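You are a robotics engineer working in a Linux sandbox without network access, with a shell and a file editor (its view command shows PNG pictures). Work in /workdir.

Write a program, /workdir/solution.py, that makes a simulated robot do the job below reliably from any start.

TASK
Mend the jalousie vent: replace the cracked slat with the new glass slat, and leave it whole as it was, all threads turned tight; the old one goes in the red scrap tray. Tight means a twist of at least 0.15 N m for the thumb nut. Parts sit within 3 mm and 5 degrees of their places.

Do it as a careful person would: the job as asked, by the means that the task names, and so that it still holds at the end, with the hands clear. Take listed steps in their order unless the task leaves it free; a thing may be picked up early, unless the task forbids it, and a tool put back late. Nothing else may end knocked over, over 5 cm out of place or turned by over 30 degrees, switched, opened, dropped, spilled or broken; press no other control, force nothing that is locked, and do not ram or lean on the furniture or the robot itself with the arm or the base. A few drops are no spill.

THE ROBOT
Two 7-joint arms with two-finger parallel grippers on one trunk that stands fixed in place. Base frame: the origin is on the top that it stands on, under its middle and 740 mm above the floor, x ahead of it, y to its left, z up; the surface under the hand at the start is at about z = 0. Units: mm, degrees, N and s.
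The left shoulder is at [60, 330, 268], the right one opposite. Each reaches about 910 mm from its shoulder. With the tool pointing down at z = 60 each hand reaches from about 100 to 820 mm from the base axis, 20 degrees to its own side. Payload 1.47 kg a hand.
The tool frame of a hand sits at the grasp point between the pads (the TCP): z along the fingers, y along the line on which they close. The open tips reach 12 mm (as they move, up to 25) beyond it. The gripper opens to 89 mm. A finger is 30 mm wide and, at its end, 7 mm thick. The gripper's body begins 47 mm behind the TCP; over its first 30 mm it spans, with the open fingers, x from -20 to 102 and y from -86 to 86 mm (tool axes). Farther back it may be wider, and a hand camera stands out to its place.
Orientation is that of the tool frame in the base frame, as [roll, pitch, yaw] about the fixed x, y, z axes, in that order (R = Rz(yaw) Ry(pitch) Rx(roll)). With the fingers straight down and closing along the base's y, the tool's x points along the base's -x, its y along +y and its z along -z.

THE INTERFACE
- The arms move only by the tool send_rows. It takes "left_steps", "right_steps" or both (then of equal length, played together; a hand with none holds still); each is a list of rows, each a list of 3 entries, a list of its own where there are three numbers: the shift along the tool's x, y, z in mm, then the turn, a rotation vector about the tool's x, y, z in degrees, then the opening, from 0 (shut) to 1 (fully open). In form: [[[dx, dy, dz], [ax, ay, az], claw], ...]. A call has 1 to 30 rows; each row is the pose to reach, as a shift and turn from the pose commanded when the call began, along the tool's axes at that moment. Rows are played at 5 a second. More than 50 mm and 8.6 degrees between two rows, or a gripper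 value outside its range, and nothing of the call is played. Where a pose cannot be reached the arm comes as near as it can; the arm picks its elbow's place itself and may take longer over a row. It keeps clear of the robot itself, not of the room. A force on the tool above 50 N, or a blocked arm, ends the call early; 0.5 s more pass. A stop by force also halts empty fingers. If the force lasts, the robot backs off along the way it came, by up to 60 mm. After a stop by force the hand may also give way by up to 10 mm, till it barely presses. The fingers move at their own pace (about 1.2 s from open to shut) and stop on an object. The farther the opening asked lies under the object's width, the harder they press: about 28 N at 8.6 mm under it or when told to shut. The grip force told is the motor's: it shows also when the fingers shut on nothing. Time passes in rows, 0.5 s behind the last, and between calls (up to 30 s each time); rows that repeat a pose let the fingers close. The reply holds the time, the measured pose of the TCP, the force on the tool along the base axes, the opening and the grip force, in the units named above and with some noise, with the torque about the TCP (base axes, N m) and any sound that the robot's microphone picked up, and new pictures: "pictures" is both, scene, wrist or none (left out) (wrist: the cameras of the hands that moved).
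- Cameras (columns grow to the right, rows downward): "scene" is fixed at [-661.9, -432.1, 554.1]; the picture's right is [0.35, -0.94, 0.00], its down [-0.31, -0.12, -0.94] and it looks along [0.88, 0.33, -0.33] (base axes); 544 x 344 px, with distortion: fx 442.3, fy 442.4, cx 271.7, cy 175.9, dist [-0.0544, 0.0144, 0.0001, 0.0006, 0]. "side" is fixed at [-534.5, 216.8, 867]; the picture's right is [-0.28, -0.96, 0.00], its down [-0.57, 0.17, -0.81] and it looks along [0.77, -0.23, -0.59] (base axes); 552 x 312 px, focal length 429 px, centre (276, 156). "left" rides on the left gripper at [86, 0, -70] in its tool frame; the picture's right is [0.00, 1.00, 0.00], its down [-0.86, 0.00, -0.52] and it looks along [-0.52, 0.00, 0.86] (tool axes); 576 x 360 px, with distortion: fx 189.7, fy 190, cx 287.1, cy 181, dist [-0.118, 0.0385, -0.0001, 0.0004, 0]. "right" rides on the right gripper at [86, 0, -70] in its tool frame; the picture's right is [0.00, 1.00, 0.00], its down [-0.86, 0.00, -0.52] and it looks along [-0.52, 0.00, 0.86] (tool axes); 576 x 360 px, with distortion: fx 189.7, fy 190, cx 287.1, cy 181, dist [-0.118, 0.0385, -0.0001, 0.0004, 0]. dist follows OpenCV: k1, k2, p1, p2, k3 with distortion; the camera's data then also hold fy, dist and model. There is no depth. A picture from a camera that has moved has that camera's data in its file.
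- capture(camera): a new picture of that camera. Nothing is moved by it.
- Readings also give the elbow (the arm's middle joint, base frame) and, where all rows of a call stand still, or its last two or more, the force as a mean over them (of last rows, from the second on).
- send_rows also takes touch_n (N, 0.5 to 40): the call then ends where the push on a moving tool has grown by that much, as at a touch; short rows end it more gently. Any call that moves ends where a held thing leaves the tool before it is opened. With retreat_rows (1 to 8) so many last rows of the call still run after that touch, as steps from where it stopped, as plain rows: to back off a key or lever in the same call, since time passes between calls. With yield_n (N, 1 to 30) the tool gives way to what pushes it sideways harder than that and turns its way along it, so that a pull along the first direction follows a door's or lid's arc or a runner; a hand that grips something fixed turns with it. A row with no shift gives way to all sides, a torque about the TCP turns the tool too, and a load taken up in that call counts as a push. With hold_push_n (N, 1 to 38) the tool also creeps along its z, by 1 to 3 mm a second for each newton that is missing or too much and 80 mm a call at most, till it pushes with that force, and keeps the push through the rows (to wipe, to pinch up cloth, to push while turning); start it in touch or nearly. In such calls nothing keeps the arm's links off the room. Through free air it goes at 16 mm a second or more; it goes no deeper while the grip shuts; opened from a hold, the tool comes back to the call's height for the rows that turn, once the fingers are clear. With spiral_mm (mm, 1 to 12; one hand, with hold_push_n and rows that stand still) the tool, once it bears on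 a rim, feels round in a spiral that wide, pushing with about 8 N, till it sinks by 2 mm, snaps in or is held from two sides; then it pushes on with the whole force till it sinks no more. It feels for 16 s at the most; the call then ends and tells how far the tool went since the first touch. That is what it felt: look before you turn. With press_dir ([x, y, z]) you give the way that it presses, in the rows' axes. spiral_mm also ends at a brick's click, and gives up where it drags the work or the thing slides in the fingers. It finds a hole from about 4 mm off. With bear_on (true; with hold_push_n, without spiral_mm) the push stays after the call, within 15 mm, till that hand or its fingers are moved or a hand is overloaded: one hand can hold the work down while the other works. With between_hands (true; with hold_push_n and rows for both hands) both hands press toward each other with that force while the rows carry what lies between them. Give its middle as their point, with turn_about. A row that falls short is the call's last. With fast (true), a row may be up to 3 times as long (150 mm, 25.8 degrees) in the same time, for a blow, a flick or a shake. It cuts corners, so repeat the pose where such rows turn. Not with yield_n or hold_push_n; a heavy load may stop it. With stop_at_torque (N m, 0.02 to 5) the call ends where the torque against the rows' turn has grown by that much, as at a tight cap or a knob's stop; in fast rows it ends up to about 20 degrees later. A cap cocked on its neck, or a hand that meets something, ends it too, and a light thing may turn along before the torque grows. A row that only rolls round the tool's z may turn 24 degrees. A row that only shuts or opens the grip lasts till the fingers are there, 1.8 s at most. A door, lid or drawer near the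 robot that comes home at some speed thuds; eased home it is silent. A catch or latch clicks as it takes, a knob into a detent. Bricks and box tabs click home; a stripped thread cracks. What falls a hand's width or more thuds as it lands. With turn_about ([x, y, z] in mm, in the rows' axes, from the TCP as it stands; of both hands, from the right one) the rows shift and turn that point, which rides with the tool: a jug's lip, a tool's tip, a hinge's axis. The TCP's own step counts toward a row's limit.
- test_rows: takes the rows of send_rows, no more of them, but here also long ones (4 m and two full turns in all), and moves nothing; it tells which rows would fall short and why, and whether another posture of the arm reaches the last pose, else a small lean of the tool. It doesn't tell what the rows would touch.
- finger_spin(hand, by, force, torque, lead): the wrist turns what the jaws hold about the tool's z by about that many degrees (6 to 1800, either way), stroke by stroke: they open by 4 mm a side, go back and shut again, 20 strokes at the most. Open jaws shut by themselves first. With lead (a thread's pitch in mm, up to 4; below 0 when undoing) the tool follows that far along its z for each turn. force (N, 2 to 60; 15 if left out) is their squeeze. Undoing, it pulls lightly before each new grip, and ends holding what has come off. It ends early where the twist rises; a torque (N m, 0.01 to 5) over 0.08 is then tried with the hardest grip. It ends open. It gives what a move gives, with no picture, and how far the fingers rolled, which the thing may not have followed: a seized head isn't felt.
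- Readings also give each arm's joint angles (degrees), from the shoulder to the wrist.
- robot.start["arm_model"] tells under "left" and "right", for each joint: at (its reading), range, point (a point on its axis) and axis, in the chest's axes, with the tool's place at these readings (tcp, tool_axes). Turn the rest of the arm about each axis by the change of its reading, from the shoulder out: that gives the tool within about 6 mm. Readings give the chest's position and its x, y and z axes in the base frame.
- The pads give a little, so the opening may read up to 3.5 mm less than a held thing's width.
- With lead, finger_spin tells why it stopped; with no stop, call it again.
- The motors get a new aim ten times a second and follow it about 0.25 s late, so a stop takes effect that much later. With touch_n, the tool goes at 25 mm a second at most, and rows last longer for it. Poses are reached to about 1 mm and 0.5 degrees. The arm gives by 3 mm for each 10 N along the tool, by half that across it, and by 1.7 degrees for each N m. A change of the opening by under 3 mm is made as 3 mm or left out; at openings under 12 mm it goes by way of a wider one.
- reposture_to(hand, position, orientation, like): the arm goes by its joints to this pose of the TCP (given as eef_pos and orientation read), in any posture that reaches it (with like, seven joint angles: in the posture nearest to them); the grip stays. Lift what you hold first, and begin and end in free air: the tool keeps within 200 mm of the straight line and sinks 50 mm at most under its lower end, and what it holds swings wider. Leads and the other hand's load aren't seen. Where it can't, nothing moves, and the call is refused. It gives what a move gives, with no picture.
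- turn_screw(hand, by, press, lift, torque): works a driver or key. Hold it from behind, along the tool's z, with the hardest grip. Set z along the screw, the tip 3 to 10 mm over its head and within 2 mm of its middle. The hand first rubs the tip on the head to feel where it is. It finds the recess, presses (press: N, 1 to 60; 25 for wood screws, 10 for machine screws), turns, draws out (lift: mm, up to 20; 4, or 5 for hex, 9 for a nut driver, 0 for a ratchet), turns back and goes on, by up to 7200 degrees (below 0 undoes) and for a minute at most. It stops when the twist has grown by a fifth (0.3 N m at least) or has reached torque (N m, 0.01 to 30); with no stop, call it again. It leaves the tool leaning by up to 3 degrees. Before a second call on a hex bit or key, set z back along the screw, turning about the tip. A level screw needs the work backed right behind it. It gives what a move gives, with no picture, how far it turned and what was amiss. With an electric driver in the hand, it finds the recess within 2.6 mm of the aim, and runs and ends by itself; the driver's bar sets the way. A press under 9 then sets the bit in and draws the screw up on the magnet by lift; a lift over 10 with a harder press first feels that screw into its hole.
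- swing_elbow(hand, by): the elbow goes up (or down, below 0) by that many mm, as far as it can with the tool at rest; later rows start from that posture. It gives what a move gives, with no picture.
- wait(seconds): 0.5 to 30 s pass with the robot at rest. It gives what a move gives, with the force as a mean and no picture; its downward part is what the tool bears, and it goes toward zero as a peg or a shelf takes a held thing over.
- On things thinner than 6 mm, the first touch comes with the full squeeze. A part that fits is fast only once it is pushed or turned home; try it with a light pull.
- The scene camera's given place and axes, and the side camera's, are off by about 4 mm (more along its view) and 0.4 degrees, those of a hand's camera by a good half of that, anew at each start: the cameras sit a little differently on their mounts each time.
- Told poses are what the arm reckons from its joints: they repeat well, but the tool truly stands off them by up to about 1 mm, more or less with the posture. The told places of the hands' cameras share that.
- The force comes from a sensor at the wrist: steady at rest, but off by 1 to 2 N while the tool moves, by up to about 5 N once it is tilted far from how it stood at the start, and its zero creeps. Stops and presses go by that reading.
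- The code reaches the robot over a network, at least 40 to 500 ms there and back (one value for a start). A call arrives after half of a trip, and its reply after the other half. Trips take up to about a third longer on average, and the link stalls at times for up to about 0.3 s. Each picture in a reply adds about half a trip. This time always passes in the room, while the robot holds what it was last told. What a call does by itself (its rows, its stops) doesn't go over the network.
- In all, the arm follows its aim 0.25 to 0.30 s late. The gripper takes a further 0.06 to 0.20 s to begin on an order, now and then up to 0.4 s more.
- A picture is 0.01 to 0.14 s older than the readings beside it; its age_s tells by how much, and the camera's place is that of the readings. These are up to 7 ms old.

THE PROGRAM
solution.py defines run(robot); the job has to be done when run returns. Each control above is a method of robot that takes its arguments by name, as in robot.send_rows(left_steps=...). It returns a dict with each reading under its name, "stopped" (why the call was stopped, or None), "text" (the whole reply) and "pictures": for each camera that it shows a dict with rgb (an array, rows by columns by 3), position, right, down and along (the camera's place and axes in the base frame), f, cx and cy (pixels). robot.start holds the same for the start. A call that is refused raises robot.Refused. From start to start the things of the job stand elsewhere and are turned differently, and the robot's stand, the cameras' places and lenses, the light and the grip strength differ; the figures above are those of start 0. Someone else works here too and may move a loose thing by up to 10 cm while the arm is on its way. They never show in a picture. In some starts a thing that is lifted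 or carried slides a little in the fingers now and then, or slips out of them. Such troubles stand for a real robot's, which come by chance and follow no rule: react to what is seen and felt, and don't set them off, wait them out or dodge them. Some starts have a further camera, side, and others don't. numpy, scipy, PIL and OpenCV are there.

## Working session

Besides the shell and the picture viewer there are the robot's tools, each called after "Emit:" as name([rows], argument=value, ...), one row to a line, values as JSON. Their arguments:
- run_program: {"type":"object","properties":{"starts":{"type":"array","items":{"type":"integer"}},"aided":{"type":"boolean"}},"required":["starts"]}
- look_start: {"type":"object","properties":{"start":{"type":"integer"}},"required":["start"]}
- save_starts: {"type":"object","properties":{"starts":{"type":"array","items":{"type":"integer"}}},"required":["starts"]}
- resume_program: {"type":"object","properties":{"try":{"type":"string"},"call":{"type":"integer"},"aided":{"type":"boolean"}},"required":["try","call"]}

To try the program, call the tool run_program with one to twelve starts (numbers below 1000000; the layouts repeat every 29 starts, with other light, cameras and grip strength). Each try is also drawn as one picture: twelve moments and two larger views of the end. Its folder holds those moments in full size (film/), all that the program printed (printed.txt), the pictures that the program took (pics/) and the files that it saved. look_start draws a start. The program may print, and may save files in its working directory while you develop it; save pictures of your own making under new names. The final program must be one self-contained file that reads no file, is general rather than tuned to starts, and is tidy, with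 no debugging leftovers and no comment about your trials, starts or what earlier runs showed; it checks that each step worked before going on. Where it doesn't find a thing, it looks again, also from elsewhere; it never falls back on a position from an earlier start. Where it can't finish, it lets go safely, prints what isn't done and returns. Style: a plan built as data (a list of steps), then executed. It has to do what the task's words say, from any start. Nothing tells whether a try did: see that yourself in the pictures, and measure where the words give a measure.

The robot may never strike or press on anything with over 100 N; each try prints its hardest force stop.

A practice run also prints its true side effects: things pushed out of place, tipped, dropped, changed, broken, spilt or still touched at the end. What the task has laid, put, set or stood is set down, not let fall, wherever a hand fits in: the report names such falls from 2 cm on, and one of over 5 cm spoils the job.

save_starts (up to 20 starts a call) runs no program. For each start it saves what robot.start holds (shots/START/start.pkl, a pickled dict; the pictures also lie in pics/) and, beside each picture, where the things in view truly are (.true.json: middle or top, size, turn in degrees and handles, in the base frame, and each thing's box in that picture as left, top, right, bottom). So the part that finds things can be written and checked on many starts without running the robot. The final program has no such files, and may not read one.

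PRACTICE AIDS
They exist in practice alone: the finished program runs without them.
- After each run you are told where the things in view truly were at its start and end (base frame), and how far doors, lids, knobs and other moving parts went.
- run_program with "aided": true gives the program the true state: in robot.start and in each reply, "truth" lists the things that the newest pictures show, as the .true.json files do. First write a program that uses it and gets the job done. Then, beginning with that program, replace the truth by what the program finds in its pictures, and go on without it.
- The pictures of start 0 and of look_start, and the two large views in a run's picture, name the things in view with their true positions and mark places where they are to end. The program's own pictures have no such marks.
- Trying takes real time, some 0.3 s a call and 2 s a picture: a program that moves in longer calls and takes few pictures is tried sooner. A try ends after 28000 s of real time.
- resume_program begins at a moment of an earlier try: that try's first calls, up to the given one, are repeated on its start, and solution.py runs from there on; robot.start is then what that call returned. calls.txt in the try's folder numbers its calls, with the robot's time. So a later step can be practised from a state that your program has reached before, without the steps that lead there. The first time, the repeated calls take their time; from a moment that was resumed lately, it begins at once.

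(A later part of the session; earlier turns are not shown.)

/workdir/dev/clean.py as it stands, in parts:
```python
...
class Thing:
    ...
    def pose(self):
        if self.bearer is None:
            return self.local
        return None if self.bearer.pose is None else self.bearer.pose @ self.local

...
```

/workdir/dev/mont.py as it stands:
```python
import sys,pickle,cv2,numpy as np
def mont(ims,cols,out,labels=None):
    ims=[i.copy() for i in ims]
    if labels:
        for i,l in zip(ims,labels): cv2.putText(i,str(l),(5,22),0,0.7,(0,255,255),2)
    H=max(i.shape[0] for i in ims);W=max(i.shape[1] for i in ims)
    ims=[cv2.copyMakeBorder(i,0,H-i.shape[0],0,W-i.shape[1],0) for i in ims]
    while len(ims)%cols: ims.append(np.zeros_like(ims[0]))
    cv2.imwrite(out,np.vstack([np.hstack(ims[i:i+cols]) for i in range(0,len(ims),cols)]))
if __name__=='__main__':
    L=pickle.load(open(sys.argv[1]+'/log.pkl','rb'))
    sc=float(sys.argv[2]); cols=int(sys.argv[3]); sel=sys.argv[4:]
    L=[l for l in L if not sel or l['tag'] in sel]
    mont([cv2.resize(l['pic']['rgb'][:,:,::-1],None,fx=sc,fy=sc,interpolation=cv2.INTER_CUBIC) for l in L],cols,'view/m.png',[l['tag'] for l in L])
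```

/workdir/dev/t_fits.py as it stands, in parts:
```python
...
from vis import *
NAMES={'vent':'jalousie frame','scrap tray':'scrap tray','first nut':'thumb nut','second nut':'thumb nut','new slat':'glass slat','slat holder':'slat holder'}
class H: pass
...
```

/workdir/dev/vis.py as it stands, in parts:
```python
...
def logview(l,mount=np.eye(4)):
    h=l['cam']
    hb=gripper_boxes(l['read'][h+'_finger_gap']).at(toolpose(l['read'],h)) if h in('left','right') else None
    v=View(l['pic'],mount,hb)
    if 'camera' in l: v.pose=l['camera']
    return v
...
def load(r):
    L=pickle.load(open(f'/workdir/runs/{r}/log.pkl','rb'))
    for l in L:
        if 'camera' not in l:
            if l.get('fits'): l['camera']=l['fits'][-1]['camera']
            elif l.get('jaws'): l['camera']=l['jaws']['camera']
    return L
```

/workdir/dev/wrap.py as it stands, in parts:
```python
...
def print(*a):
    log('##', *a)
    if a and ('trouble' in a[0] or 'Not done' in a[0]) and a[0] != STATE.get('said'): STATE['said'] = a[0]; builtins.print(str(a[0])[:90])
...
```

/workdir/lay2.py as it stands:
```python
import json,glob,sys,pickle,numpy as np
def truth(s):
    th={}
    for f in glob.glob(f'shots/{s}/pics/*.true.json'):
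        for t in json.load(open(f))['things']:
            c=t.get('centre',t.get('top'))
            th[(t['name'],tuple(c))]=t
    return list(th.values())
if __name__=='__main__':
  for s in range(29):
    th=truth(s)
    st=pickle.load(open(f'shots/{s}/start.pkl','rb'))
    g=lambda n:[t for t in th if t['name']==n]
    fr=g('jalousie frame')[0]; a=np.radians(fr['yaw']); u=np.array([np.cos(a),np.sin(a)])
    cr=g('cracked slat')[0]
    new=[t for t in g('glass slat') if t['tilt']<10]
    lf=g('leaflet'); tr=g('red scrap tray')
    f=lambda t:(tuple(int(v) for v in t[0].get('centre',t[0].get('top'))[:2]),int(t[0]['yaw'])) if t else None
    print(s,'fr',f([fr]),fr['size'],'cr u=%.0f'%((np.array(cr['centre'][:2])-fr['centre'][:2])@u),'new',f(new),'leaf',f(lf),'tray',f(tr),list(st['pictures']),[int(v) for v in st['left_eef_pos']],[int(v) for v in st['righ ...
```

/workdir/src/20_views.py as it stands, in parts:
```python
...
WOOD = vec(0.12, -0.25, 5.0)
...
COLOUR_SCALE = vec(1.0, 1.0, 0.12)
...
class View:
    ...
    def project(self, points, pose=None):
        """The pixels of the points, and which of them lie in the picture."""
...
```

```bash
cd /workdir; cat src/30_arm.py src/40_planner.py; sleep 120; cat /tmp/fits.out
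```

```text
# ---------------------------------------------------------------- the arms

HANDS = ("left", "right")
OTHER = {"left": "right", "right": "left"}
OUTWARD = {"left": 1.0, "right": -1.0}

# Balls that cover the upright right arm: link, then x, y, z from the shoulder, then the radius.
ARM_BALLS = np.array([
    (0, 0, 0, -258, 66), (0, 0, 0, -188, 50), (0, 0, 0, -118, 50), (1, 0, 0, -58, 52), (1, 0, 0, 0, 56),
    (2, 0, 80, 0, 58), (2, 0, 72, 72, 54), (2, 0, 25, 142, 52), (3, 0, 0, 212, 48), (3, 40, 0, 282, 54),
    (4, 52, -85, 293, 52), (4, 10, -75, 347, 50), (4, -25, -15, 392, 48), (4, -25, 0, 452, 44),
    (5, -25, 0, 512, 44), (5, -25, 0, 572, 44), (5, -25, -25, 635, 44), (6, -50, 20, 635, 44),
    (6, -101, 0, 627, 46), (6, -101, 0, 702, 42)], float)
# Balls that cover the gripper's body and its camera, in the tool frame.
HAND_BALLS = np.array([
    (0, 0, -140, 42), (0, 0, -100, 44), (0, 28, -82, 30), (0, -28, -82, 30), (86, 0, -72, 20), (55, 0, -110, 16),
    (-40, 0, -105, 26)], float)
FOOT, ELBOW, FOREARM, WRIST = 5, 8, 13, 17


class Arm:
    """The kinematics of one arm. All methods work on many postures at once."""

    def __init__(self, start, hand):
        model = start["arm_model"][hand]
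        chest, tool = np.eye(4), np.eye(4)
        chest[:3, :3], chest[:3, 3] = np.transpose(start["chest axes"]), start["chest position"]
        tool[:3, :3], tool[:3, 3] = np.transpose(model["tool_axes"]), model["tcp"]
        self.side = OUTWARD[hand]
        self.limits = np.array(model["range"])
        self.set_joints(carry(chest, model["point"]), unit(np.array(model["axis"]) @ chest[:3, :3].T))
        upright = self.links(-np.array([model["at"]]))[0]
        self.tool = upright[7] @ chest @ tool
        self.set_joints(*self.joint_lines(upright))
        self.shoulder = vec(*self.points[0, :2], self.points[1, 2])
        self.ball_links = np.r_[ARM_BALLS[:, 0].astype(int), [7] * len(HAND_BALLS)]
        self.ball_points = np.r_[self.shoulder + ARM_BALLS[:, 1:4] * (1, -self.side, 1), carry(self.tool, HAND_BALLS[:, :3])]
        self.ball_radii = np.r_[ARM_BALLS[:, 4], HAND_BALLS[:, 3]]

    def set_joints(self, points, axes):
        self.points, self.axes = points, axes
        self.twists = np.zeros((7, 4, 4))
        self.twists[:, :3, :3] = np.cross(np.eye(3), axes[:, None])
        self.twists[:, :3, 3] = np.cross(points, axes)

    def joint_lines(self, links):
        turns = links[..., :7, :3, :3]
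        return (turns @ self.points[..., None])[..., 0] + links[..., :7, :3, 3], (turns @ self.axes[..., None])[..., 0]

    def links(self, joints):
        angle = np.radians(joints)[..., None, None]
        links = np.tile(np.eye(4), (len(joints), 8, 1, 1))
        links[:, 1:] += np.sin(angle) * self.twists + (1 - np.cos(angle)) * (self.twists @ self.twists)
        for i in range(2, 8):
            links[:, i] = links[:, i - 1] @ links[:, i]
        return links

    def poses(self, joints):
        return self.links(joints)[:, 7] @ self.tool

    def follow(self, joints, poses, rounds):
        """Moves toward the poses with the least joint motion, as the robot does. Also gives the miss."""
        for done in range(rounds + 1):
            links = self.links(joints)
            tool = links[:, 7] @ self.tool
            spin = 0.5 * np.cross(tool[:, :3, :3], poses[..., :3, :3], axisa=-2, axisb=-2).sum(axis=1)
            error = np.concatenate([(poses[..., :3, 3] - tool[:, :3, 3]) / 300, spin], axis=1)
            if done == rounds:
                flipped = np.sum(tool[:, :3, :3] * poses[..., :3, :3], axis=(1, 2)) < 2
                return joints, 300 * np.linalg.norm(error, axis=1) + 1000 * flipped
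            points, axes = self.joint_lines(links)
            moves = np.concatenate([np.cross(axes, tool[:, None, :3, 3] - points) / 300, axes], axis=2)
            step = np.degrees(moves @ np.linalg.solve(moves.transpose(0, 2, 1) @ moves + 1e-3 * np.eye(6), error[..., None]))[..., 0]
            joints = joints + step / np.maximum(1, np.abs(step).max(axis=1, keepdims=True) / 20)

    def postures(self, poses):
        """Several postures for each pose, with the elbow in different places. Gives them and their poses' numbers."""
        swings = vec(-75, -50, -25, 0, 25, 50, 75)
        number, swing = np.repeat(np.arange(len(poses)), len(swings)), np.tile(swings, len(poses))
        wrist = poses[number, :3, 3] - 247 * poses[number, :3, 2] - self.shoulder
        joints = np.tile(vec(0, 20, 0, 105, 0, 55, 0), (len(number), 1))
        joints[:, 0] = self.axes[0, 2] * (np.degrees(np.arctan2(wrist[:, 1], wrist[:, 0])) + 0.7 * swing)
        joints[:, 2] = -self.axes[2, 2] * swing
        now, wanted = self.poses(joints), poses[number]
        roll = np.sum(np.cross(now[:, :3, 0], wanted[:, :3, 0]) * wanted[:, :3, 2], axis=1)
        joints[:, 6] = self.axes[6, 2] * np.degrees(np.arctan2(roll, np.sum(now[:, :3, 0] * wanted[:, :3, 0], axis=1)))
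        joints, miss = self.follow(joints, wanted, 14)
        return wrap(joints[miss < 0.5]), number[miss < 0.5]

    def reach(self, lane):
        """The posture at the end of a lane."""
        return self.follow(lane.joints[None], lane.tool(0), 12)[0][0]

    def balls(self, joints):
        links = self.links(joints)[:, self.ball_links]
        return (links[..., :3, :3] @ self.ball_points[..., None])[..., 0] + links[..., :3, 3]


# ---------------------------------------------------------------- planning moves

# Balls that cover the camera mast between the arms.
MAST = np.array([(0, 0, 25, 48), (0, 0, 70, 42)] + [(x, 0, 100, 30) for x in (-80, -35, 10, 55)]
                + [(-5 - 0.25 * z, 0, 100 + z, 30) for z in range(40, 600, 45)], float)
TOO_CROWDED = 0.8
# How far the robot keeps each ball of an arm and its hand from its other parts.
GUARD = np.r_[[22] * len(ARM_BALLS), 6, 6, 9, 9, 22, 14, 5]
# An idle arm is parked with its elbow tucked in, or leaning back if the work is at its foot.
TUCKED_IN, LEANING_BACK = vec(52, 17, -65, 72, 16, 100, -9), vec(46, -13, -38, 94, -8, 96, 8)
# For each joint: the range to keep within, and how far inside of it to stay by choice.
JOINT_LOW, JOINT_HIGH = vec(-150, -105, -150, 32, -150, -80, -142), vec(150, 105, 150, 165, 150, 160, 142)
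JOINT_EASE = vec(50, 30, 70, 25, 60, 30, 15)


@dataclasses.dataclass
class Lane:
    """The tool's way in to a part's seat. It waits depth mm out along the way, which is given in the seat's frame."""
    seat: np.ndarray
    grasp: np.ndarray
    local_way: np.ndarray
    depth: float
    cost: float = 0.0
    sweep: float = 0.0
    joints: np.ndarray = None

    @property
    def way(self):
        return self.seat[:3, :3] @ self.local_way

    def out(self, distance):
        return self.seat @ shift(*self.local_way * distance)

    def tool(self, distance):
        return self.out(distance) @ self.grasp

    def poses(self):
        """The poses that the tool passes, from where it waits to the ends of its rolls at the seat."""
        rolls = (-0.25, -0.5, -0.25, 0, 0.25, 0.5) if self.sweep else ()
        return ([self.tool(self.depth * share) for share in (1, 0.5, 0)]
                + [self.tool(0) @ turn(z=self.sweep * share) for share in rolls])


def beyond_balls(points, balls):
    return (spatial.distance.cdist(points.reshape(-1, 3), balls[:, :3]) - balls[:, 3]).min(axis=1).reshape(points.shape[:-1])


class Planner:
    """Chooses postures and ways that keep the arms clear of the things, the robot and the room."""

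    def __init__(self, scene, hands):
        self.scene, self.hands, self.shunned = scene, hands, []
        feet = np.array([hand.arm.shoulder * (1, 1, 0) for hand in hands.values()])
        self.own_ground = np.concatenate([foot + lattice((-47, 47), (-47, 47), 0) for foot in feet])
        self.parks = np.concatenate([hand.arm.balls(TUCKED_IN[None])[0, FOREARM:] for hand in hands.values()])
        self.fixed = np.concatenate([MAST] + [np.c_[hand.arm.ball_points, hand.arm.ball_radii][:FOOT] for hand in hands.values()])

    def other(self, hand):
        return self.hands[OTHER[hand.name]]

    def parking(self, hand):
        frame = self.scene.frame
        hemmed_in = frame.pose is not None and FRAME.body.at(frame.pose).distance(hand.arm.shoulder[None] * (1, 1, 0))[0] < 140
        return LEANING_BACK if hemmed_in else TUCKED_IN

    def beyond_table(self, points, more=np.zeros((0, 3))):
        """How far the points lie outside the ground that the robot and the things are seen to stand on."""
        known = np.concatenate([self.own_ground, more] + [carry(thing.pose, thing.kind.skin) for thing in self.scene.standing()])
        sides = spatial.ConvexHull(known[:, :2]).equations
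        return (points[..., :2] @ sides[:, :2].T + sides[:, 2]).max(axis=-1)

    def crowding(self, hand, joints, tool_balls, obstacles, other_joints):
        """For each posture and each part of the arm: 0 where it has the room that it wants, 1 where it touches.
        The last column tells likewise how far the arm swings out over the table's edge, where a wall may be."""
        arm, other, other_fingers = hand.arm, self.other(hand).arm, finger_balls(self.other(hand).gap)
        tools, links = arm.poses(joints), len(ARM_BALLS)
        points = np.concatenate([arm.balls(joints), carry_each(tools, tool_balls[:, :3])], axis=1)
        radii = np.r_[arm.ball_radii, tool_balls[:, 3]]
        room = np.r_[[40] * links, [15] * len(HAND_BALLS), tool_balls[:, 4]]
        others = np.r_[np.c_[other.balls(other_joints[None])[0], other.ball_radii + 4 * (np.arange(len(GUARD)) >= FOOT)],
                       np.c_[carry(other.poses(other_joints[None])[0], other_fingers[:, :3]), other_fingers[:, 3]]]
        robot = beyond_balls(points, others)
        robot[:, FOREARM:] = np.minimum(robot[:, FOREARM:], beyond_balls(points[:, FOREARM:], np.c_[arm.ball_points, arm.ball_radii][:FOOT]))
        free = np.min([robot - np.r_[GUARD, [14] * len(tool_balls)], beyond_balls(points, MAST), points[..., 2] + 3,
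                       obstacles.distance(points) - 12 * (np.arange(len(radii)) < links)], axis=0)
        beyond = self.beyond_table(points, self.parks)
        beyond = np.maximum(np.c_[(beyond + radii - 10)[:, ELBOW:WRIST], beyond[:, WRIST:] - 10], 0).max(axis=1)
        return np.maximum(np.c_[(1 - (free - radii) / room)[:, FOOT:], np.tanh(beyond / 85)], 0)

    def strain(self, joints):
        """For each posture: 0 where it is easy, 1 or more where a joint is too near its end or the wrist too straight."""
        near_end = 1 - np.minimum(joints - JOINT_LOW, JOINT_HIGH - joints) / JOINT_EASE
        return np.maximum(np.c_[near_end, 1.3 - np.abs(joints[:, 5]) / 25], 0).max(axis=1)

    def rate(self, hand, lanes, opening, obstacles, other_joints=None):
        """The lanes that the hand can follow, each in its best posture, the best first."""
        other_joints = self.parking(self.other(hand)) if other_joints is None else other_joints
        lanes = [lane for lane in lanes if (lane.seat @ lane.grasp)[2, 2] < 0.1]
        rated = [lane for k in range(0, len(lanes), 300)
                 for lane in self.rate_some(hand, lanes[k:k + 300], finger_balls(opening), obstacles, other_joints)]
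        return sorted(rated, key=lambda lane: lane.cost)

    def rate_some(self, hand, lanes, fingers, obstacles, other_joints):
        poses, sweeps = np.array([lane.poses() for lane in lanes]), np.array([lane.sweep for lane in lanes])
        first, numbers = hand.arm.postures(poses[:, 0])
        joints, costs = first, np.square(first[:, [2, 4]] / 120).sum(axis=1) * 0.3
        for shunned in (posture for whose, posture in self.shunned if whose is hand):
            costs = costs + (1.5 + sweeps[numbers] / 100) * np.exp(-np.abs(first - shunned).mean(axis=1) / 15)
        for k in range(poses.shape[1]):
            if not len(joints):
                return []
            joints, miss = hand.arm.follow(joints, poses[numbers, k], 6)
            crowding, strain = self.crowding(hand, joints, fingers, obstacles, other_joints), self.strain(joints)
            costs = costs + (3 * crowding[:, :-1].max(axis=1) ** 2 + 5 * crowding[:, -1] ** 2 + 2 * strain ** 2) / poses.shape[1]
            able = (miss < 1) & (crowding.max(axis=1) < TOO_CROWDED) & (strain < 1)
            first, numbers, joints, costs = first[able], numbers[able], joints[able], costs[able]
        best = {numbers[i]: i for i in np.argsort(-costs)}
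        return [dataclasses.replace(lanes[k], cost=lanes[k].cost + costs[i], joints=first[i]) for k, i in best.items()]

    def lifted(self, hand, joints, height, inward):
        """The posture with the tool that much higher and nearer to the shoulder, as far as the arm gets there."""
        pose = hand.arm.poses(joints[None])[0]
        way = height * UP + inward * unit((hand.arm.shoulder - pose[:3, 3]) * (1, 1, 0))
        for share in np.linspace(0.2, 1, 5):
            further, miss = hand.arm.follow(joints[None], shift(*way * share) @ pose, 4)
            if miss[0] > 1 or self.strain(further)[0] > max(1, self.strain(joints[None])[0]):
                break
            joints = further[0]
        return joints

    def hazard(self, path):
        """How much harm a part could come to on this path: it is best carried low, and not over the vent's opening."""
        across = np.abs(carry(inverse(self.scene.frame.pose), path)[:, :2])
        return path[:, 2].max() / 100 + 2 * np.mean(np.all(across < (135, 100), axis=1))

    def routes(self, hand, goal):
        """Lists of postures that lead to the goal by clear sweeps of the joints, the best first."""
        obstacles, balls = self.scene.boxes(hand.load), finger_balls(hand.gap) * (1, 1, 1, 1, 2)
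        if hand.load:
            skin = carry(hand.load.local, hand.load.kind.skin)
            balls = np.r_[balls, np.c_[skin, np.zeros(len(skin)), np.full(len(skin), 30)]]
        lifts = [(35, 0), (70, 0), (150, 0), (100, 90), (220, 60), (120, -70)]
        leaving = [[]] + [[self.lifted(hand, hand.joints, *lift)] for lift in lifts]
        coming = [[]] + [[self.lifted(hand, goal, *lift)] for lift in lifts]
        known, routes = {}, []

        def leg_cost(start, end):
            key = start.tobytes() + end.tobytes()
            if key not in known:
                joints = np.linspace(start, end, 6 + int(np.abs(end - start).max() / 4))
                crowding = self.crowding(hand, joints, balls, obstacles, self.other(hand).joints)
                tools = hand.arm.poses(joints)[:, :3, 3]
                wide = np.linalg.norm(tools - np.linspace(tools[0], tools[-1], len(tools)), axis=1).max() > 170
                low = tools[:, 2].min() < tools[[0, -1], 2].min() - 35
                ends = crowding[[0, -1]].max(axis=0)
                blocked = np.any(crowding > np.maximum(0.6, ends + np.r_[np.full(len(ends) - 1, 0.05), 0.15]))
                cost = 1 + 10 * np.max(crowding - ends) + np.sum(ends ** 2) + (self.hazard(tools) if hand.load else 0)
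                known[key] = math.inf if wide or low or blocked else cost
            return known[key]

        detours = (hand.joints + goal) / 2 + np.random.default_rng(len(self.shunned)).normal(0, 20, (40, 7))
        for middle in [[], [TUCKED_IN]] + [[detour] for detour in detours[self.strain(detours) < 1]]:
            for first, last in itertools.product(leaving, coming):
                route = first + middle + last + [goal]
                routes.append((sum(map(leg_cost, [hand.joints] + route, route)), len(routes), route))
            if min(routes)[0] < math.inf:
                break
        return [route for cost, _, route in sorted(routes) if cost < math.inf]

    def sweep(self, hand, goal, splits=3):
        """Sweeps the joints to the goal, in shorter legs if the robot won't do it in one."""
        try:
            hand.repose(hand.arm.poses(goal[None])[0], goal)
        except hand.robot.Refused:
            if not splits:
                raise
            self.sweep(hand, (hand.joints + goal) / 2, splits - 1)
            self.sweep(hand, goal, splits - 1)

    def travel(self, hand, goal):
        """Takes the arm into the goal's posture."""
        if np.abs(goal - hand.joints).max() < 6:
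            hand.move(hand.arm.poses(goal[None])[0], pace=10)
            return
        routes = self.routes(hand, goal)
        if not routes:
            raise Trouble(f"there is no clear way for the {hand.name} arm")
        for joints in routes[0]:
            self.sweep(hand, joints)

    def park(self, hand):
        if hand.parked is not self.parking(hand):
            self.travel(hand, self.parking(hand))
            hand.parked = self.parking(hand)
bar jaws           n 19 conv 19 start[1.5 5.4 9.3] old[1.2 2.1 2.3] new[ 1.8 16.  16.9] sup[0.52 0.67 0.84] fill[0.79 0.83 0.97] area3161 t0.3
cracked slat       n  1 conv  1 start[0.7 0.7 0.7] old[1.3 1.3 1.3] new[1.3 1.3 1.3] sup[0.56 0.56 0.56] fill[0.07 0.07 0.07] area111 t0.2
keeper bar         n 38 conv 38 start[  0.6   1.9 159.2] old[  0.7   1.2 159.2] new[ 0.7  1.2 20.3] sup[0.24 0.52 0.68] fill[0.84 0.97 1.  ] area5205 t0.3
keeper bar seat    n  6 conv  6 start[0.8 0.9 1.1] old[  1.3 154.3 306.9] new[1.  1.2 1.2] sup[0.78 0.81 0.87] fill[0.99 0.99 1.  ] area6266 t0.2
new slat           n  1 conv  1 start[25.9 25.9 25.9] old[25.9 25.9 25.9] new[0.9 0.9 0.9] sup[0.78 0.78 0.78] fill[1. 1. 1.] area1228 t0.4
new slat seat      n  5 conv  5 start[1.  1.1 1.1] old[0.9 1.4 1.6] new[0.9 1.5 1.6] sup[0.36 0.37 0.4 ] fill[0.95 0.97 0.99] area1067 t0.2
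nut                n 42 conv 41 start[1.  1.7 2.3] old[1.  1.6 2.3] new[1.1 1.6 2.3] sup[0.29 0.83 0.92] fill[-0.37  0.84  0.93] area-256 t0.2
nut jaws           n 39 conv 39 start[0.9 1.8 2.7] old[1.  1.7 2.5] new[1.1 1.7 2.5] sup[0.44 0.6  0.96] fill[0.36 0.77 0.81] area210 t0.3
nut seat           n 11 conv 11 start[1.  1.6 1.7] old[  1.5   1.8 183.2] new[1.2 1.6 1.8] sup[0.4  0.81 0.89] fill[-0.37  0.69  0.75] area-255 t0.2
scrap tray         n 17 conv 17 start[ 2.1  8.3 12.5] old[1.8 2.7 2.9] new[1.9 2.9 3.2] sup[0.62 0.65 0.77] fill[0.72 0.89 0.97] area12779 t0.3
slat holder        n 19 conv 19 start[ 2.  23.1 23.4] old[ 1.4 23.1 23.4] new[  1.3  19.4 101.1] sup[0.42 0.51 0.66] fill[0.58 0.66 0.95] area1048 t0.3
slat jaws          n 60 conv 50 start[ 6.9 23.6 25.5] old[ 7.  23.7 25.5] new[ 6.9 16.7 30.7] sup[0.03 0.12 0.27] fill[-0.03  0.02  0.62] area-33 t0.3
vent               n174 conv174 start[0.9 2.  5.4] old[0.9 2.1 4.5] new[0.9 2.1 4.5] sup[0.46 0.56 0.64] fill[0. 0. 0.] area0 t0.3
```

```bash
cd /workdir; cat > dev/t_show.py <<'E'
import pickle,sys,numpy as np
np.set_printoptions(precision=1,suppress=True,linewidth=200)
R=pickle.load(open('/tmp/fits.pkl','rb')); lim=float(sys.argv[1])
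for r in R:
    if (len(sys.argv)<3 or r[2] in sys.argv[2:]) and (np.linalg.norm(r[5][:3])>lim or not r[9]):
        print(r[0][4:],r[1],r[2],'st',r[3],'old',r[4],'new',r[5],'s%.2f f%.2f a%d %s'%(r[6],r[7],r[8],'' if r[9] else 'NO'))
E
python3 dev/t_show.py 4 'bar jaws' 'keeper bar' 'slat holder' nut vent; python3 dev/t_show.py 3 'slat jaws' | cut -c1-150 | head -50
```

```text
start32 113 nut st [-1.7  0.   0.  -0. ] old [-0.5 -0.3 -0.  -0. ] new [-0.8 -0.8 -0.  -0. ] s0.29 f-0.37 a-256 NO
start32 158 bar jaws st [-0.7 -0.7  1.1 -0.2] old [-1.1  0.   0.2 -0.4] new [  7.1 -14.6  -0.7  -0.3] s0.73 f1.00 a4210 
start32 214 slat holder st [ 2.   0.1  0.  -0.2] old [4.4 2.2 0.  0.1] new [69.1 73.8  0.   0.5] s0.53 f0.89 a1213 
start32 217 slat holder st [4.7 2.6 0.  0. ] old [ 4.5  3.7  0.  -0.6] new [ 4.5  3.7  0.  -0.6] s0.48 f0.58 a1098 
start32 256 bar jaws st [-0.6  0.2 -0.3  0.1] old [-0.9  0.4 -1.6 -0. ] new [  7.2 -13.7  -1.7  -0. ] s0.82 f1.00 a4201 
start32 259 bar jaws st [-0.5  1.1 -1.3 -0.5] old [-0.6  0.8 -1.2 -0.6] new [  7.  -12.7  -1.2  -0.6] s0.75 f1.00 a4172 
start33 135 bar jaws st [ 0.5 -0.6 -0.5  0.2] old [ 0.1 -0.2 -0.8  0.2] new [-14.7   2.3  -0.4   0.1] s0.62 f0.84 a3839 
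start38 145 bar jaws st [-0.8 -0.1  9.2  0.5] old [-0.9 -0.1 -0.8  0.4] new [15.4  7.   0.8  0.4] s0.77 f0.95 a4178 
start38 184 slat holder st [0.9 3.7 0.  0.2] old [-0.3 -0.4  0.   0.2] new [39.8 61.9  0.   0.3] s0.56 f0.99 a1260 
start38 216 keeper bar st [-97.6   2.3   0.   -2.4] old [-97.6   2.3   0.   -2.4] new [18.4  8.6 -0.   0.6] s0.24 f0.84 a6060 
start40 23 vent st [-0.5  0.3  0.  -0.2] old [ 3.4 -2.5  0.  -0.3] new [ 3.4 -2.5  0.  -0.3] s0.63 f0.00 a0 
start42 136 bar jaws st [0.6 0.6 1.  0.5] old [-0.2  1.   0.4  0.3] new [14.5 -6.7 -0.1  0.3] s0.87 f1.00 a4126 
start42 150 vent st [-0.4  0.7  0.  -0.5] old [-2.1  4.   0.  -0.1] new [-2.1  3.9  0.  -0. ] s0.67 f0.00 a0 
start45 15 vent st [ 4.9  1.5  0.  -0.3] old [ 1.5  3.7  0.  -0.5] new [ 1.5  3.8  0.  -0.5] s0.66 f0.00 a0 
start50 76 vent st [ 1.4 -0.4  0.  -0.3] old [-2.2 -3.8  0.  -0.4] new [-2.2 -3.8  0.  -0.4] s0.65 f0.00 a0 
start30 166 slat jaws st [ 0.5  0.9 -0.4  0.4] old [ 0.5  0.6 -0.5  0.6] new [ 0.5  0.9 -0.4  0.4] s0.23 f0.25 a200 NO
start30 171 slat jaws st [-0.   0.8 -0.8  0.3] old [ 0.1  0.9 -0.6  0.3] new [-0.   0.8 -0.8  0.3] s0.20 f0.29 a246 NO
start30 174 slat jaws st [ 0.6  0.   0.5 -0.3] old [ 0.7  0.8 -0.3  0.2] new [ 0.6  0.   0.5 -0.3] s0.24 f0.08 a62 NO
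start30 185 slat jaws st [0.5 0.5 0.  0.4] old [ 0.4  0.9 -0.2  0.5] new [  3.1 -11.    6.8   1.6] s0.34 f-0.02 a-15 
start32 182 slat jaws st [-0.4  5.7  3.9 -0.2] old [-2.4  5.7  4.1 -1. ] new [-2.2  5.7  4.1 -1. ] s0.47 f0.51 a558 
start32 185 slat jaws st [-3.1  6.1  4.1 -0.2] old [-3.1  6.1  4.1 -0.2] new [-3.1  6.1  4.1 -0.2] s0.26 f0.11 a108 NO
start38 168 slat jaws st [-2.5  4.7  4.2  0.5] old [-3.7  4.3  4.1  0.2] new [-2.5  4.7  4.2  0.5] s0.14 f0.18 a163 NO
start38 171 slat jaws st [-3.2  3.9  3.8  0.2] old [-3.2  3.9  3.8  0.2] new [-12.2  -0.3   3.7   4.4] s0.31 f0.10 a84 
start42 182 slat jaws st [ 0.5 -0.1 -1.7 -0.5] old [ 1.4  1.9 -2.9  0.9] new [ 0.1 16.5 -2.4  0. ] s0.41 f0.00 a3 
start42 208 slat jaws st [ 2.6 -3.6  5.8  0.3] old [ 2.6 -3.6  5.8  0.3] new [ 2.6 -3.6  5.8  0.3] s0.04 f0.60 a497 NO
start42 211 slat jaws st [ 1.3 -3.6  5.8 -0.2] old [ 1.3 -3.6  5.8 -0.2] new [ 2.6 -1.5  5.7 -1.4] s0.17 f0.62 a538 
start42 220 slat jaws st [ 2.7 -4.1  6.2 -0.1] old [ 2.7 -4.1  6.2 -0.1] new [ 3.2 -3.5  6.2 -0.1] s0.28 f0.61 a532 
start42 223 slat jaws st [ 1.2 -3.6  6.3 -0.1] old [ 1.2 -3.6  6.3 -0.1] new [ 2.7 -1.2  6.2 -1.9] s0.11 f0.65 a551 
start42 232 slat jaws st [ 1.9 -3.6  5.6 -0.1] old [ 1.9 -3.6  5.6 -0.1] new [ 2.4 -3.3  5.6 -0.1] s0.31 f0.61 a551 
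start42 235 slat jaws st [ 1.6 -3.3  5.8 -0.1] old [ 1.6 -3.3  5.8 -0.1] new [ 1.6 -3.3  5.8 -0.1] s0.03 f0.36 a251 NO
start42 244 slat jaws st [ 3.  -4.6  6.  -0.4] old [ 3.  -4.6  6.  -0.4] new [ 3.4 -4.   6.  -0.3] s0.31 f0.62 a549 
start42 247 slat jaws st [ 2.7 -4.   5.5  0.2] old [ 2.7 -4.   5.5  0.2] new [ 3.2 -3.3  5.4  0.3] s0.18 f0.62 a549 
start42 256 slat jaws st [ 2.8 -3.8  6.6 -0.1] old [ 2.8 -3.8  6.6 -0.1] new [ 2.8 -3.8  6.6 -0.1] s0.22 f0.59 a489 NO
start42 259 slat jaws st [ 2.2 -4.   6.   0. ] old [ 2.2 -4.   6.   0. ] new [ 2.8 -3.2  5.9 -0.1] s0.08 f0.63 a564 
start42 268 slat jaws st [ 2.  -3.5  5.8 -0.1] old [ 2.  -3.5  5.8 -0.1] new [ 2.6 -2.8  5.8 -0.2] s0.32 f0.59 a524 
start42 271 slat jaws st [ 2.2 -3.7  5.8 -0.1] old [ 2.2 -3.7  5.8 -0.1] new [ 3.8 -1.1  5.8 -2.1] s0.18 f0.63 a555 
start42 276 slat jaws st [ 2.1 -3.3  5.6 -0.3] old [ 2.1 -3.3  5.6 -0.3] new [ 2.7 -2.7  5.5 -0.1] s0.21 f0.60 a543 
start42 279 slat jaws st [ 2.5 -3.3  6.5  0. ] old [ 2.5 -3.3  6.5  0. ] new [ 3.6 -1.5  6.5 -1.1] s0.16 f0.65 a608 
start42 289 slat jaws st [ 1.8 -1.4  7.3 -0.2] old [ 1.5 -1.2  7.2 -0.3] new [ 1.8 -1.5  7.1 -0.1] s0.46 f0.79 a745 
start42 296 slat jaws st [-2.3  0.5  7.1 -0.2] old [-2.3  0.5  7.1 -0.2] new [-1.8 -0.   7.3 -0.3] s0.16 f0.71 a599 
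start42 302 slat jaws st [-2.1  1.1  7.  -0. ] old [-2.1  1.1  7.  -0. ] new [-2.1  1.1  7.  -0. ] s0.12 f0.57 a350 NO
start42 308 slat jaws st [-1.3  0.7  7.3  0.1] old [-1.3  0.7  7.3  0.1] new [-6.8  3.3  7.3 -0.2] s0.16 f0.72 a486 
start42 313 slat jaws st [-1.7  0.2  7.7 -0.3] old [-1.7  0.2  7.7 -0.3] new [-5.6  1.9  7.7 -0.5] s0.27 f0.65 a438 
start42 319 slat jaws st [-1.1  1.2  7.6 -0.3] old [-1.1  1.2  7.6 -0.3] new [-1.1  1.2  7.6 -0.3] s0.09 f0.03 a23 NO
start42 325 slat jaws st [-1.8  0.5  7.2  0.2] old [-1.8  0.5  7.2  0.2] new [-1.4  0.   7.4  0. ] s0.12 f0.75 a530 
start45 185 slat jaws st [-0.5  0.5 -0.1  0.3] old [-0.7  0.3 -0.4 -0.2] new [  8.4 -12.4  -0.4  -0.1] s0.56 f0.94 a1122 
start50 178 slat jaws st [-3.1  0.3  3.  -0.4] old [-2.4 -0.3  2.5 -1.6] new [-1.4  4.   1.9 -4.3] s0.64 f0.35 a431 
start50 181 slat jaws st [-2.  -0.1  3.  -0.3] old [-2.1 -0.4  2.6 -0.2] new [-0.8  5.1  1.8 -2.9] s0.56 f0.31 a375 
start50 213 slat jaws st [21.2 -9.9  0.4  0.3] old [21.2 -9.9  0.4  0.3] new [ 5.4 -2.8  0.5 -0.6] s0.26 f0.97 a707 
start50 216 slat jaws st [ 21.2 -10.6   0.2  -0.2] old [ 21.2 -10.6   0.2  -0.2] new [ 26.3 -12.9   0.1  -1. ] s0.15 f0.81 a743 
start50 224 slat jaws st [ 21.  -10.8   1.    0.2] old [ 21.  -10.8   1.    0.2] new [ 5.1 -3.7  1.1 -0.8] s0.22 f1.00 a733 
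start50 227 slat jaws st [ 20.8 -10.4   0.1   0.2] old [ 21.2 -10.6   0.2   0.7] new [ 26.  -12.8   0.1  -0.7] s0.17 f0.81 a690 
start50 235 slat jaws st [ 21.1 -11.   -0.4   0.1] old [ 21.1 -11.   -0.4   0.1] new [16.  -8.7 -0.3  1.6] s0.27 f0.86 a746 
start50 238 slat jaws st [ 21.8 -10.4  -0.6   0.1] old [ 22.1 -10.6  -0.6   0.4] new [15.3 -7.5 -0.5  0.9] s0.26 f0.85 a714 
start50 246 slat jaws st [ 21.5 -10.8   0.3  -0.6] old [ 21.5 -10.8   0.3  -0.6] new [ 27.5 -13.5   0.1  -1.3] s0.17 f0.83 a753 
start50 249 slat jaws st [ 22.  -10.6   0.2  -0.1] old [ 22.5 -10.8   0.2   0.6] new [16.9 -8.2  0.4  1.4] s0.27 f0.84 a733 
start55 213 slat jaws st [ 1.4 -1.2 -0.3 -0.1] old [ 1.4 -0.9 -0.2 -0.1] new [-7.4  5.7 -2.5  2.3] s0.42 f0.88 a718 
```

```bash
cd /workdir; cat dev/maps.py; python3 - <<'E'
import pickle
R=pickle.load(open('/tmp/fits.pkl','rb'))
print([(r[0],r[1],r[2],round(r[7],2)) for r in R if r[7]<0.55 and r[2] not in('vent','slat jaws')])
E
python3 dev/maps.py 015_start32:113:yellow 015_start32:214:glass 015_start30:185:glass 015_start45:185:glass
```

```text
# maps.py run:tag:colour ... : picture with last fit, and colour map
import sys; sys.path.insert(0,'/workdir/dev')
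from vis import *
rows=[]
for a in sys.argv[1:]:
    r,t,c=a.split(':'); l=[l for l in load(r) if l['tag']==t][0]; v=logview(l)
    im=v.rgb[:,:,::-1].astype(np.uint8); m=cv2.cvtColor((v.maps[c]*255).astype(np.uint8),cv2.COLOR_GRAY2BGR)
    rows.append(cv2.resize(np.vstack([im,m]),(432,540),interpolation=cv2.INTER_AREA))
cv2.imwrite('/workdir/view/m.png',np.hstack(rows))
[('015_start32', '107', 'nut jaws', np.float64(0.36)), ('015_start32', '113', 'nut', np.float64(-0.37)), ('015_start32', '114', 'nut seat', np.float64(-0.37)), ('015_start33', '113', 'nut jaws', np.float64(0.4)), ('015_start33', '119', 'nut', np.float64(0.3)), ('015_start33', '163', 'cracked slat', np.float64(0.07))]
```

View /workdir/view/m.png

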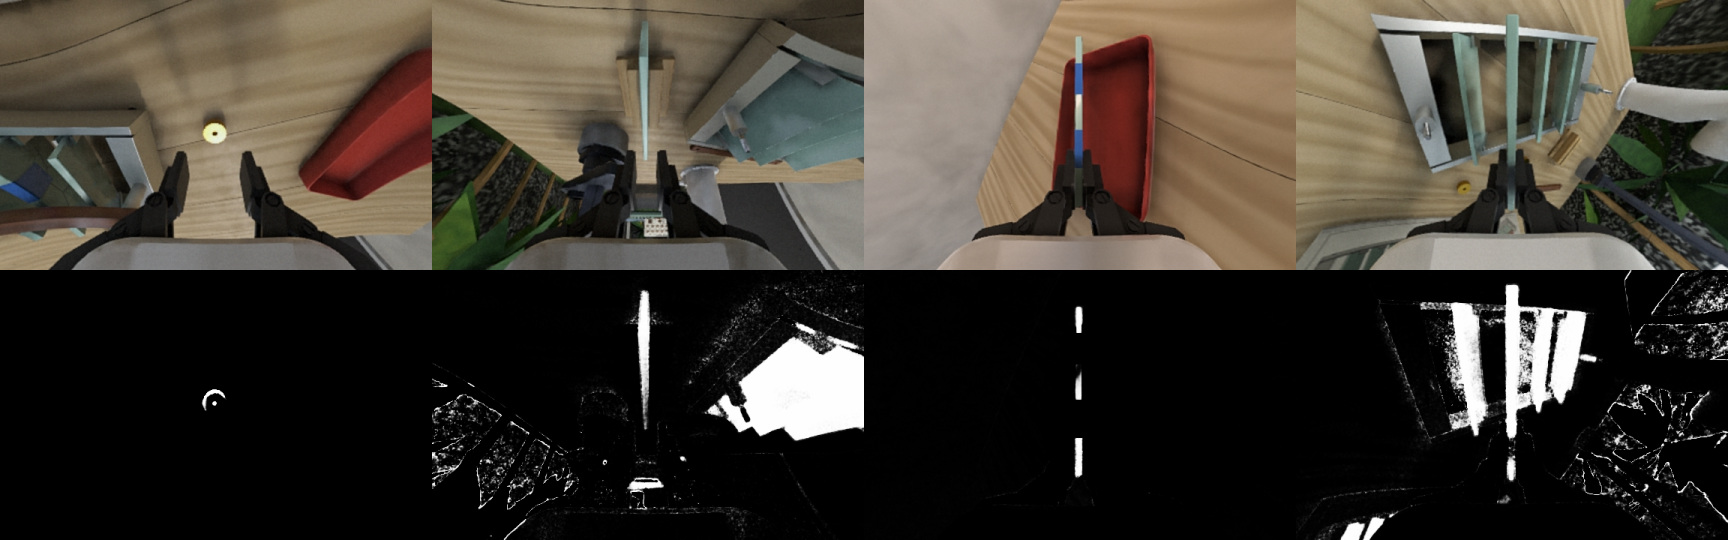

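```bash
cd /workdir; cat > /tmp/a.py <<'E'
import sys; sys.path.insert(0,'/workdir/dev')
from vis import *
def tones(v):
    tone = np.log(cv2.GaussianBlur(v.rgb, (0, 0), 0.6) + 8)
    tone = np.stack([tone[..., 0] - tone[..., 1], tone[..., 2] - tone[..., 1], tone[..., 1]], axis=-1)
    some, wood = tone[::4, ::4].reshape(-1, 3), WOOD
    for reach in (0.1, 0.08, 0.06):
        near = some[np.linalg.norm((some - wood) * COLOUR_SCALE, axis=1) < reach]
        wood = np.median(near, axis=0) if len(near) > 100 else wood
    return tone,wood
for r,t in (('015_start32','113'),('015_start32','107'),('015_start33','119'),('015_start33','113')):
    l=[l for l in load(r) if l['tag']==t][0]; v=logview(l); tone,wood=tones(v)
    n=[x for x in l['truth'] if x['name']=='thumb nut']; n=min(n,key=lambda x:np.linalg.norm(np.subtract(x['centre'],v.pose[:3,3])))
    pts=np.array(n['centre'])+np.array([[8,0,7.5],[-8,0,7.5],[0,8,7.5],[0,-8,7.5]])
    px=np.rint(v.project(pts)[0]).astype(int)
    print(r,t,'wood',wood)
    for c,rw in px: print('  ',v.rgb[rw,c],tone[rw,c]-wood,max(v.maps,key=lambda k:v.maps[k][rw,c]))
E
python3 /tmp/a.py; python3 dev/maps.py 015_start33:163:glass 015_start33:119:yellow 015_start38:216:brown 015_start50:213:glass
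```

```text
015_start32 113 wood [ 0.12 -0.23  4.83]
   [236. 242. 192.] [-0.14  0.01  0.69] glass
   [233. 242. 203.] [-0.15  0.06  0.69] white
   [233. 240. 173.] [-0.15 -0.08  0.69] glass
   [232. 239. 211.] [-0.14  0.12  0.68] white
015_start32 107 wood [ 0.12 -0.23  4.87]
   [243. 249. 208.] [-0.14  0.06  0.68] white
   [243. 228. 125.] [-0.06 -0.34  0.59] yellow
   [241. 214. 102.] [-0.   -0.47  0.53] yellow
   [242. 250. 226.] [-0.14  0.13  0.68] white
015_start33 119 wood [ 0.13 -0.23  5.04]
   [233. 237. 192.] [-0.14  0.02  0.46] glass
   [233. 228. 132.] [-0.11 -0.29  0.43] yellow
   [235. 231. 141.] [-0.11 -0.23  0.44] yellow
   [235. 238. 186.] [-0.14 -0.    0.47] glass
015_start33 113 wood [ 0.13 -0.23  4.95]
   [207. 211. 181.] [-0.14  0.09  0.44] white
   [206. 169.  70.] [ 0.06 -0.59  0.23] yellow
   [207. 203. 119.] [-0.1  -0.27  0.4 ] yellow
   [210. 211. 153.] [-0.14 -0.07  0.44] glass
```

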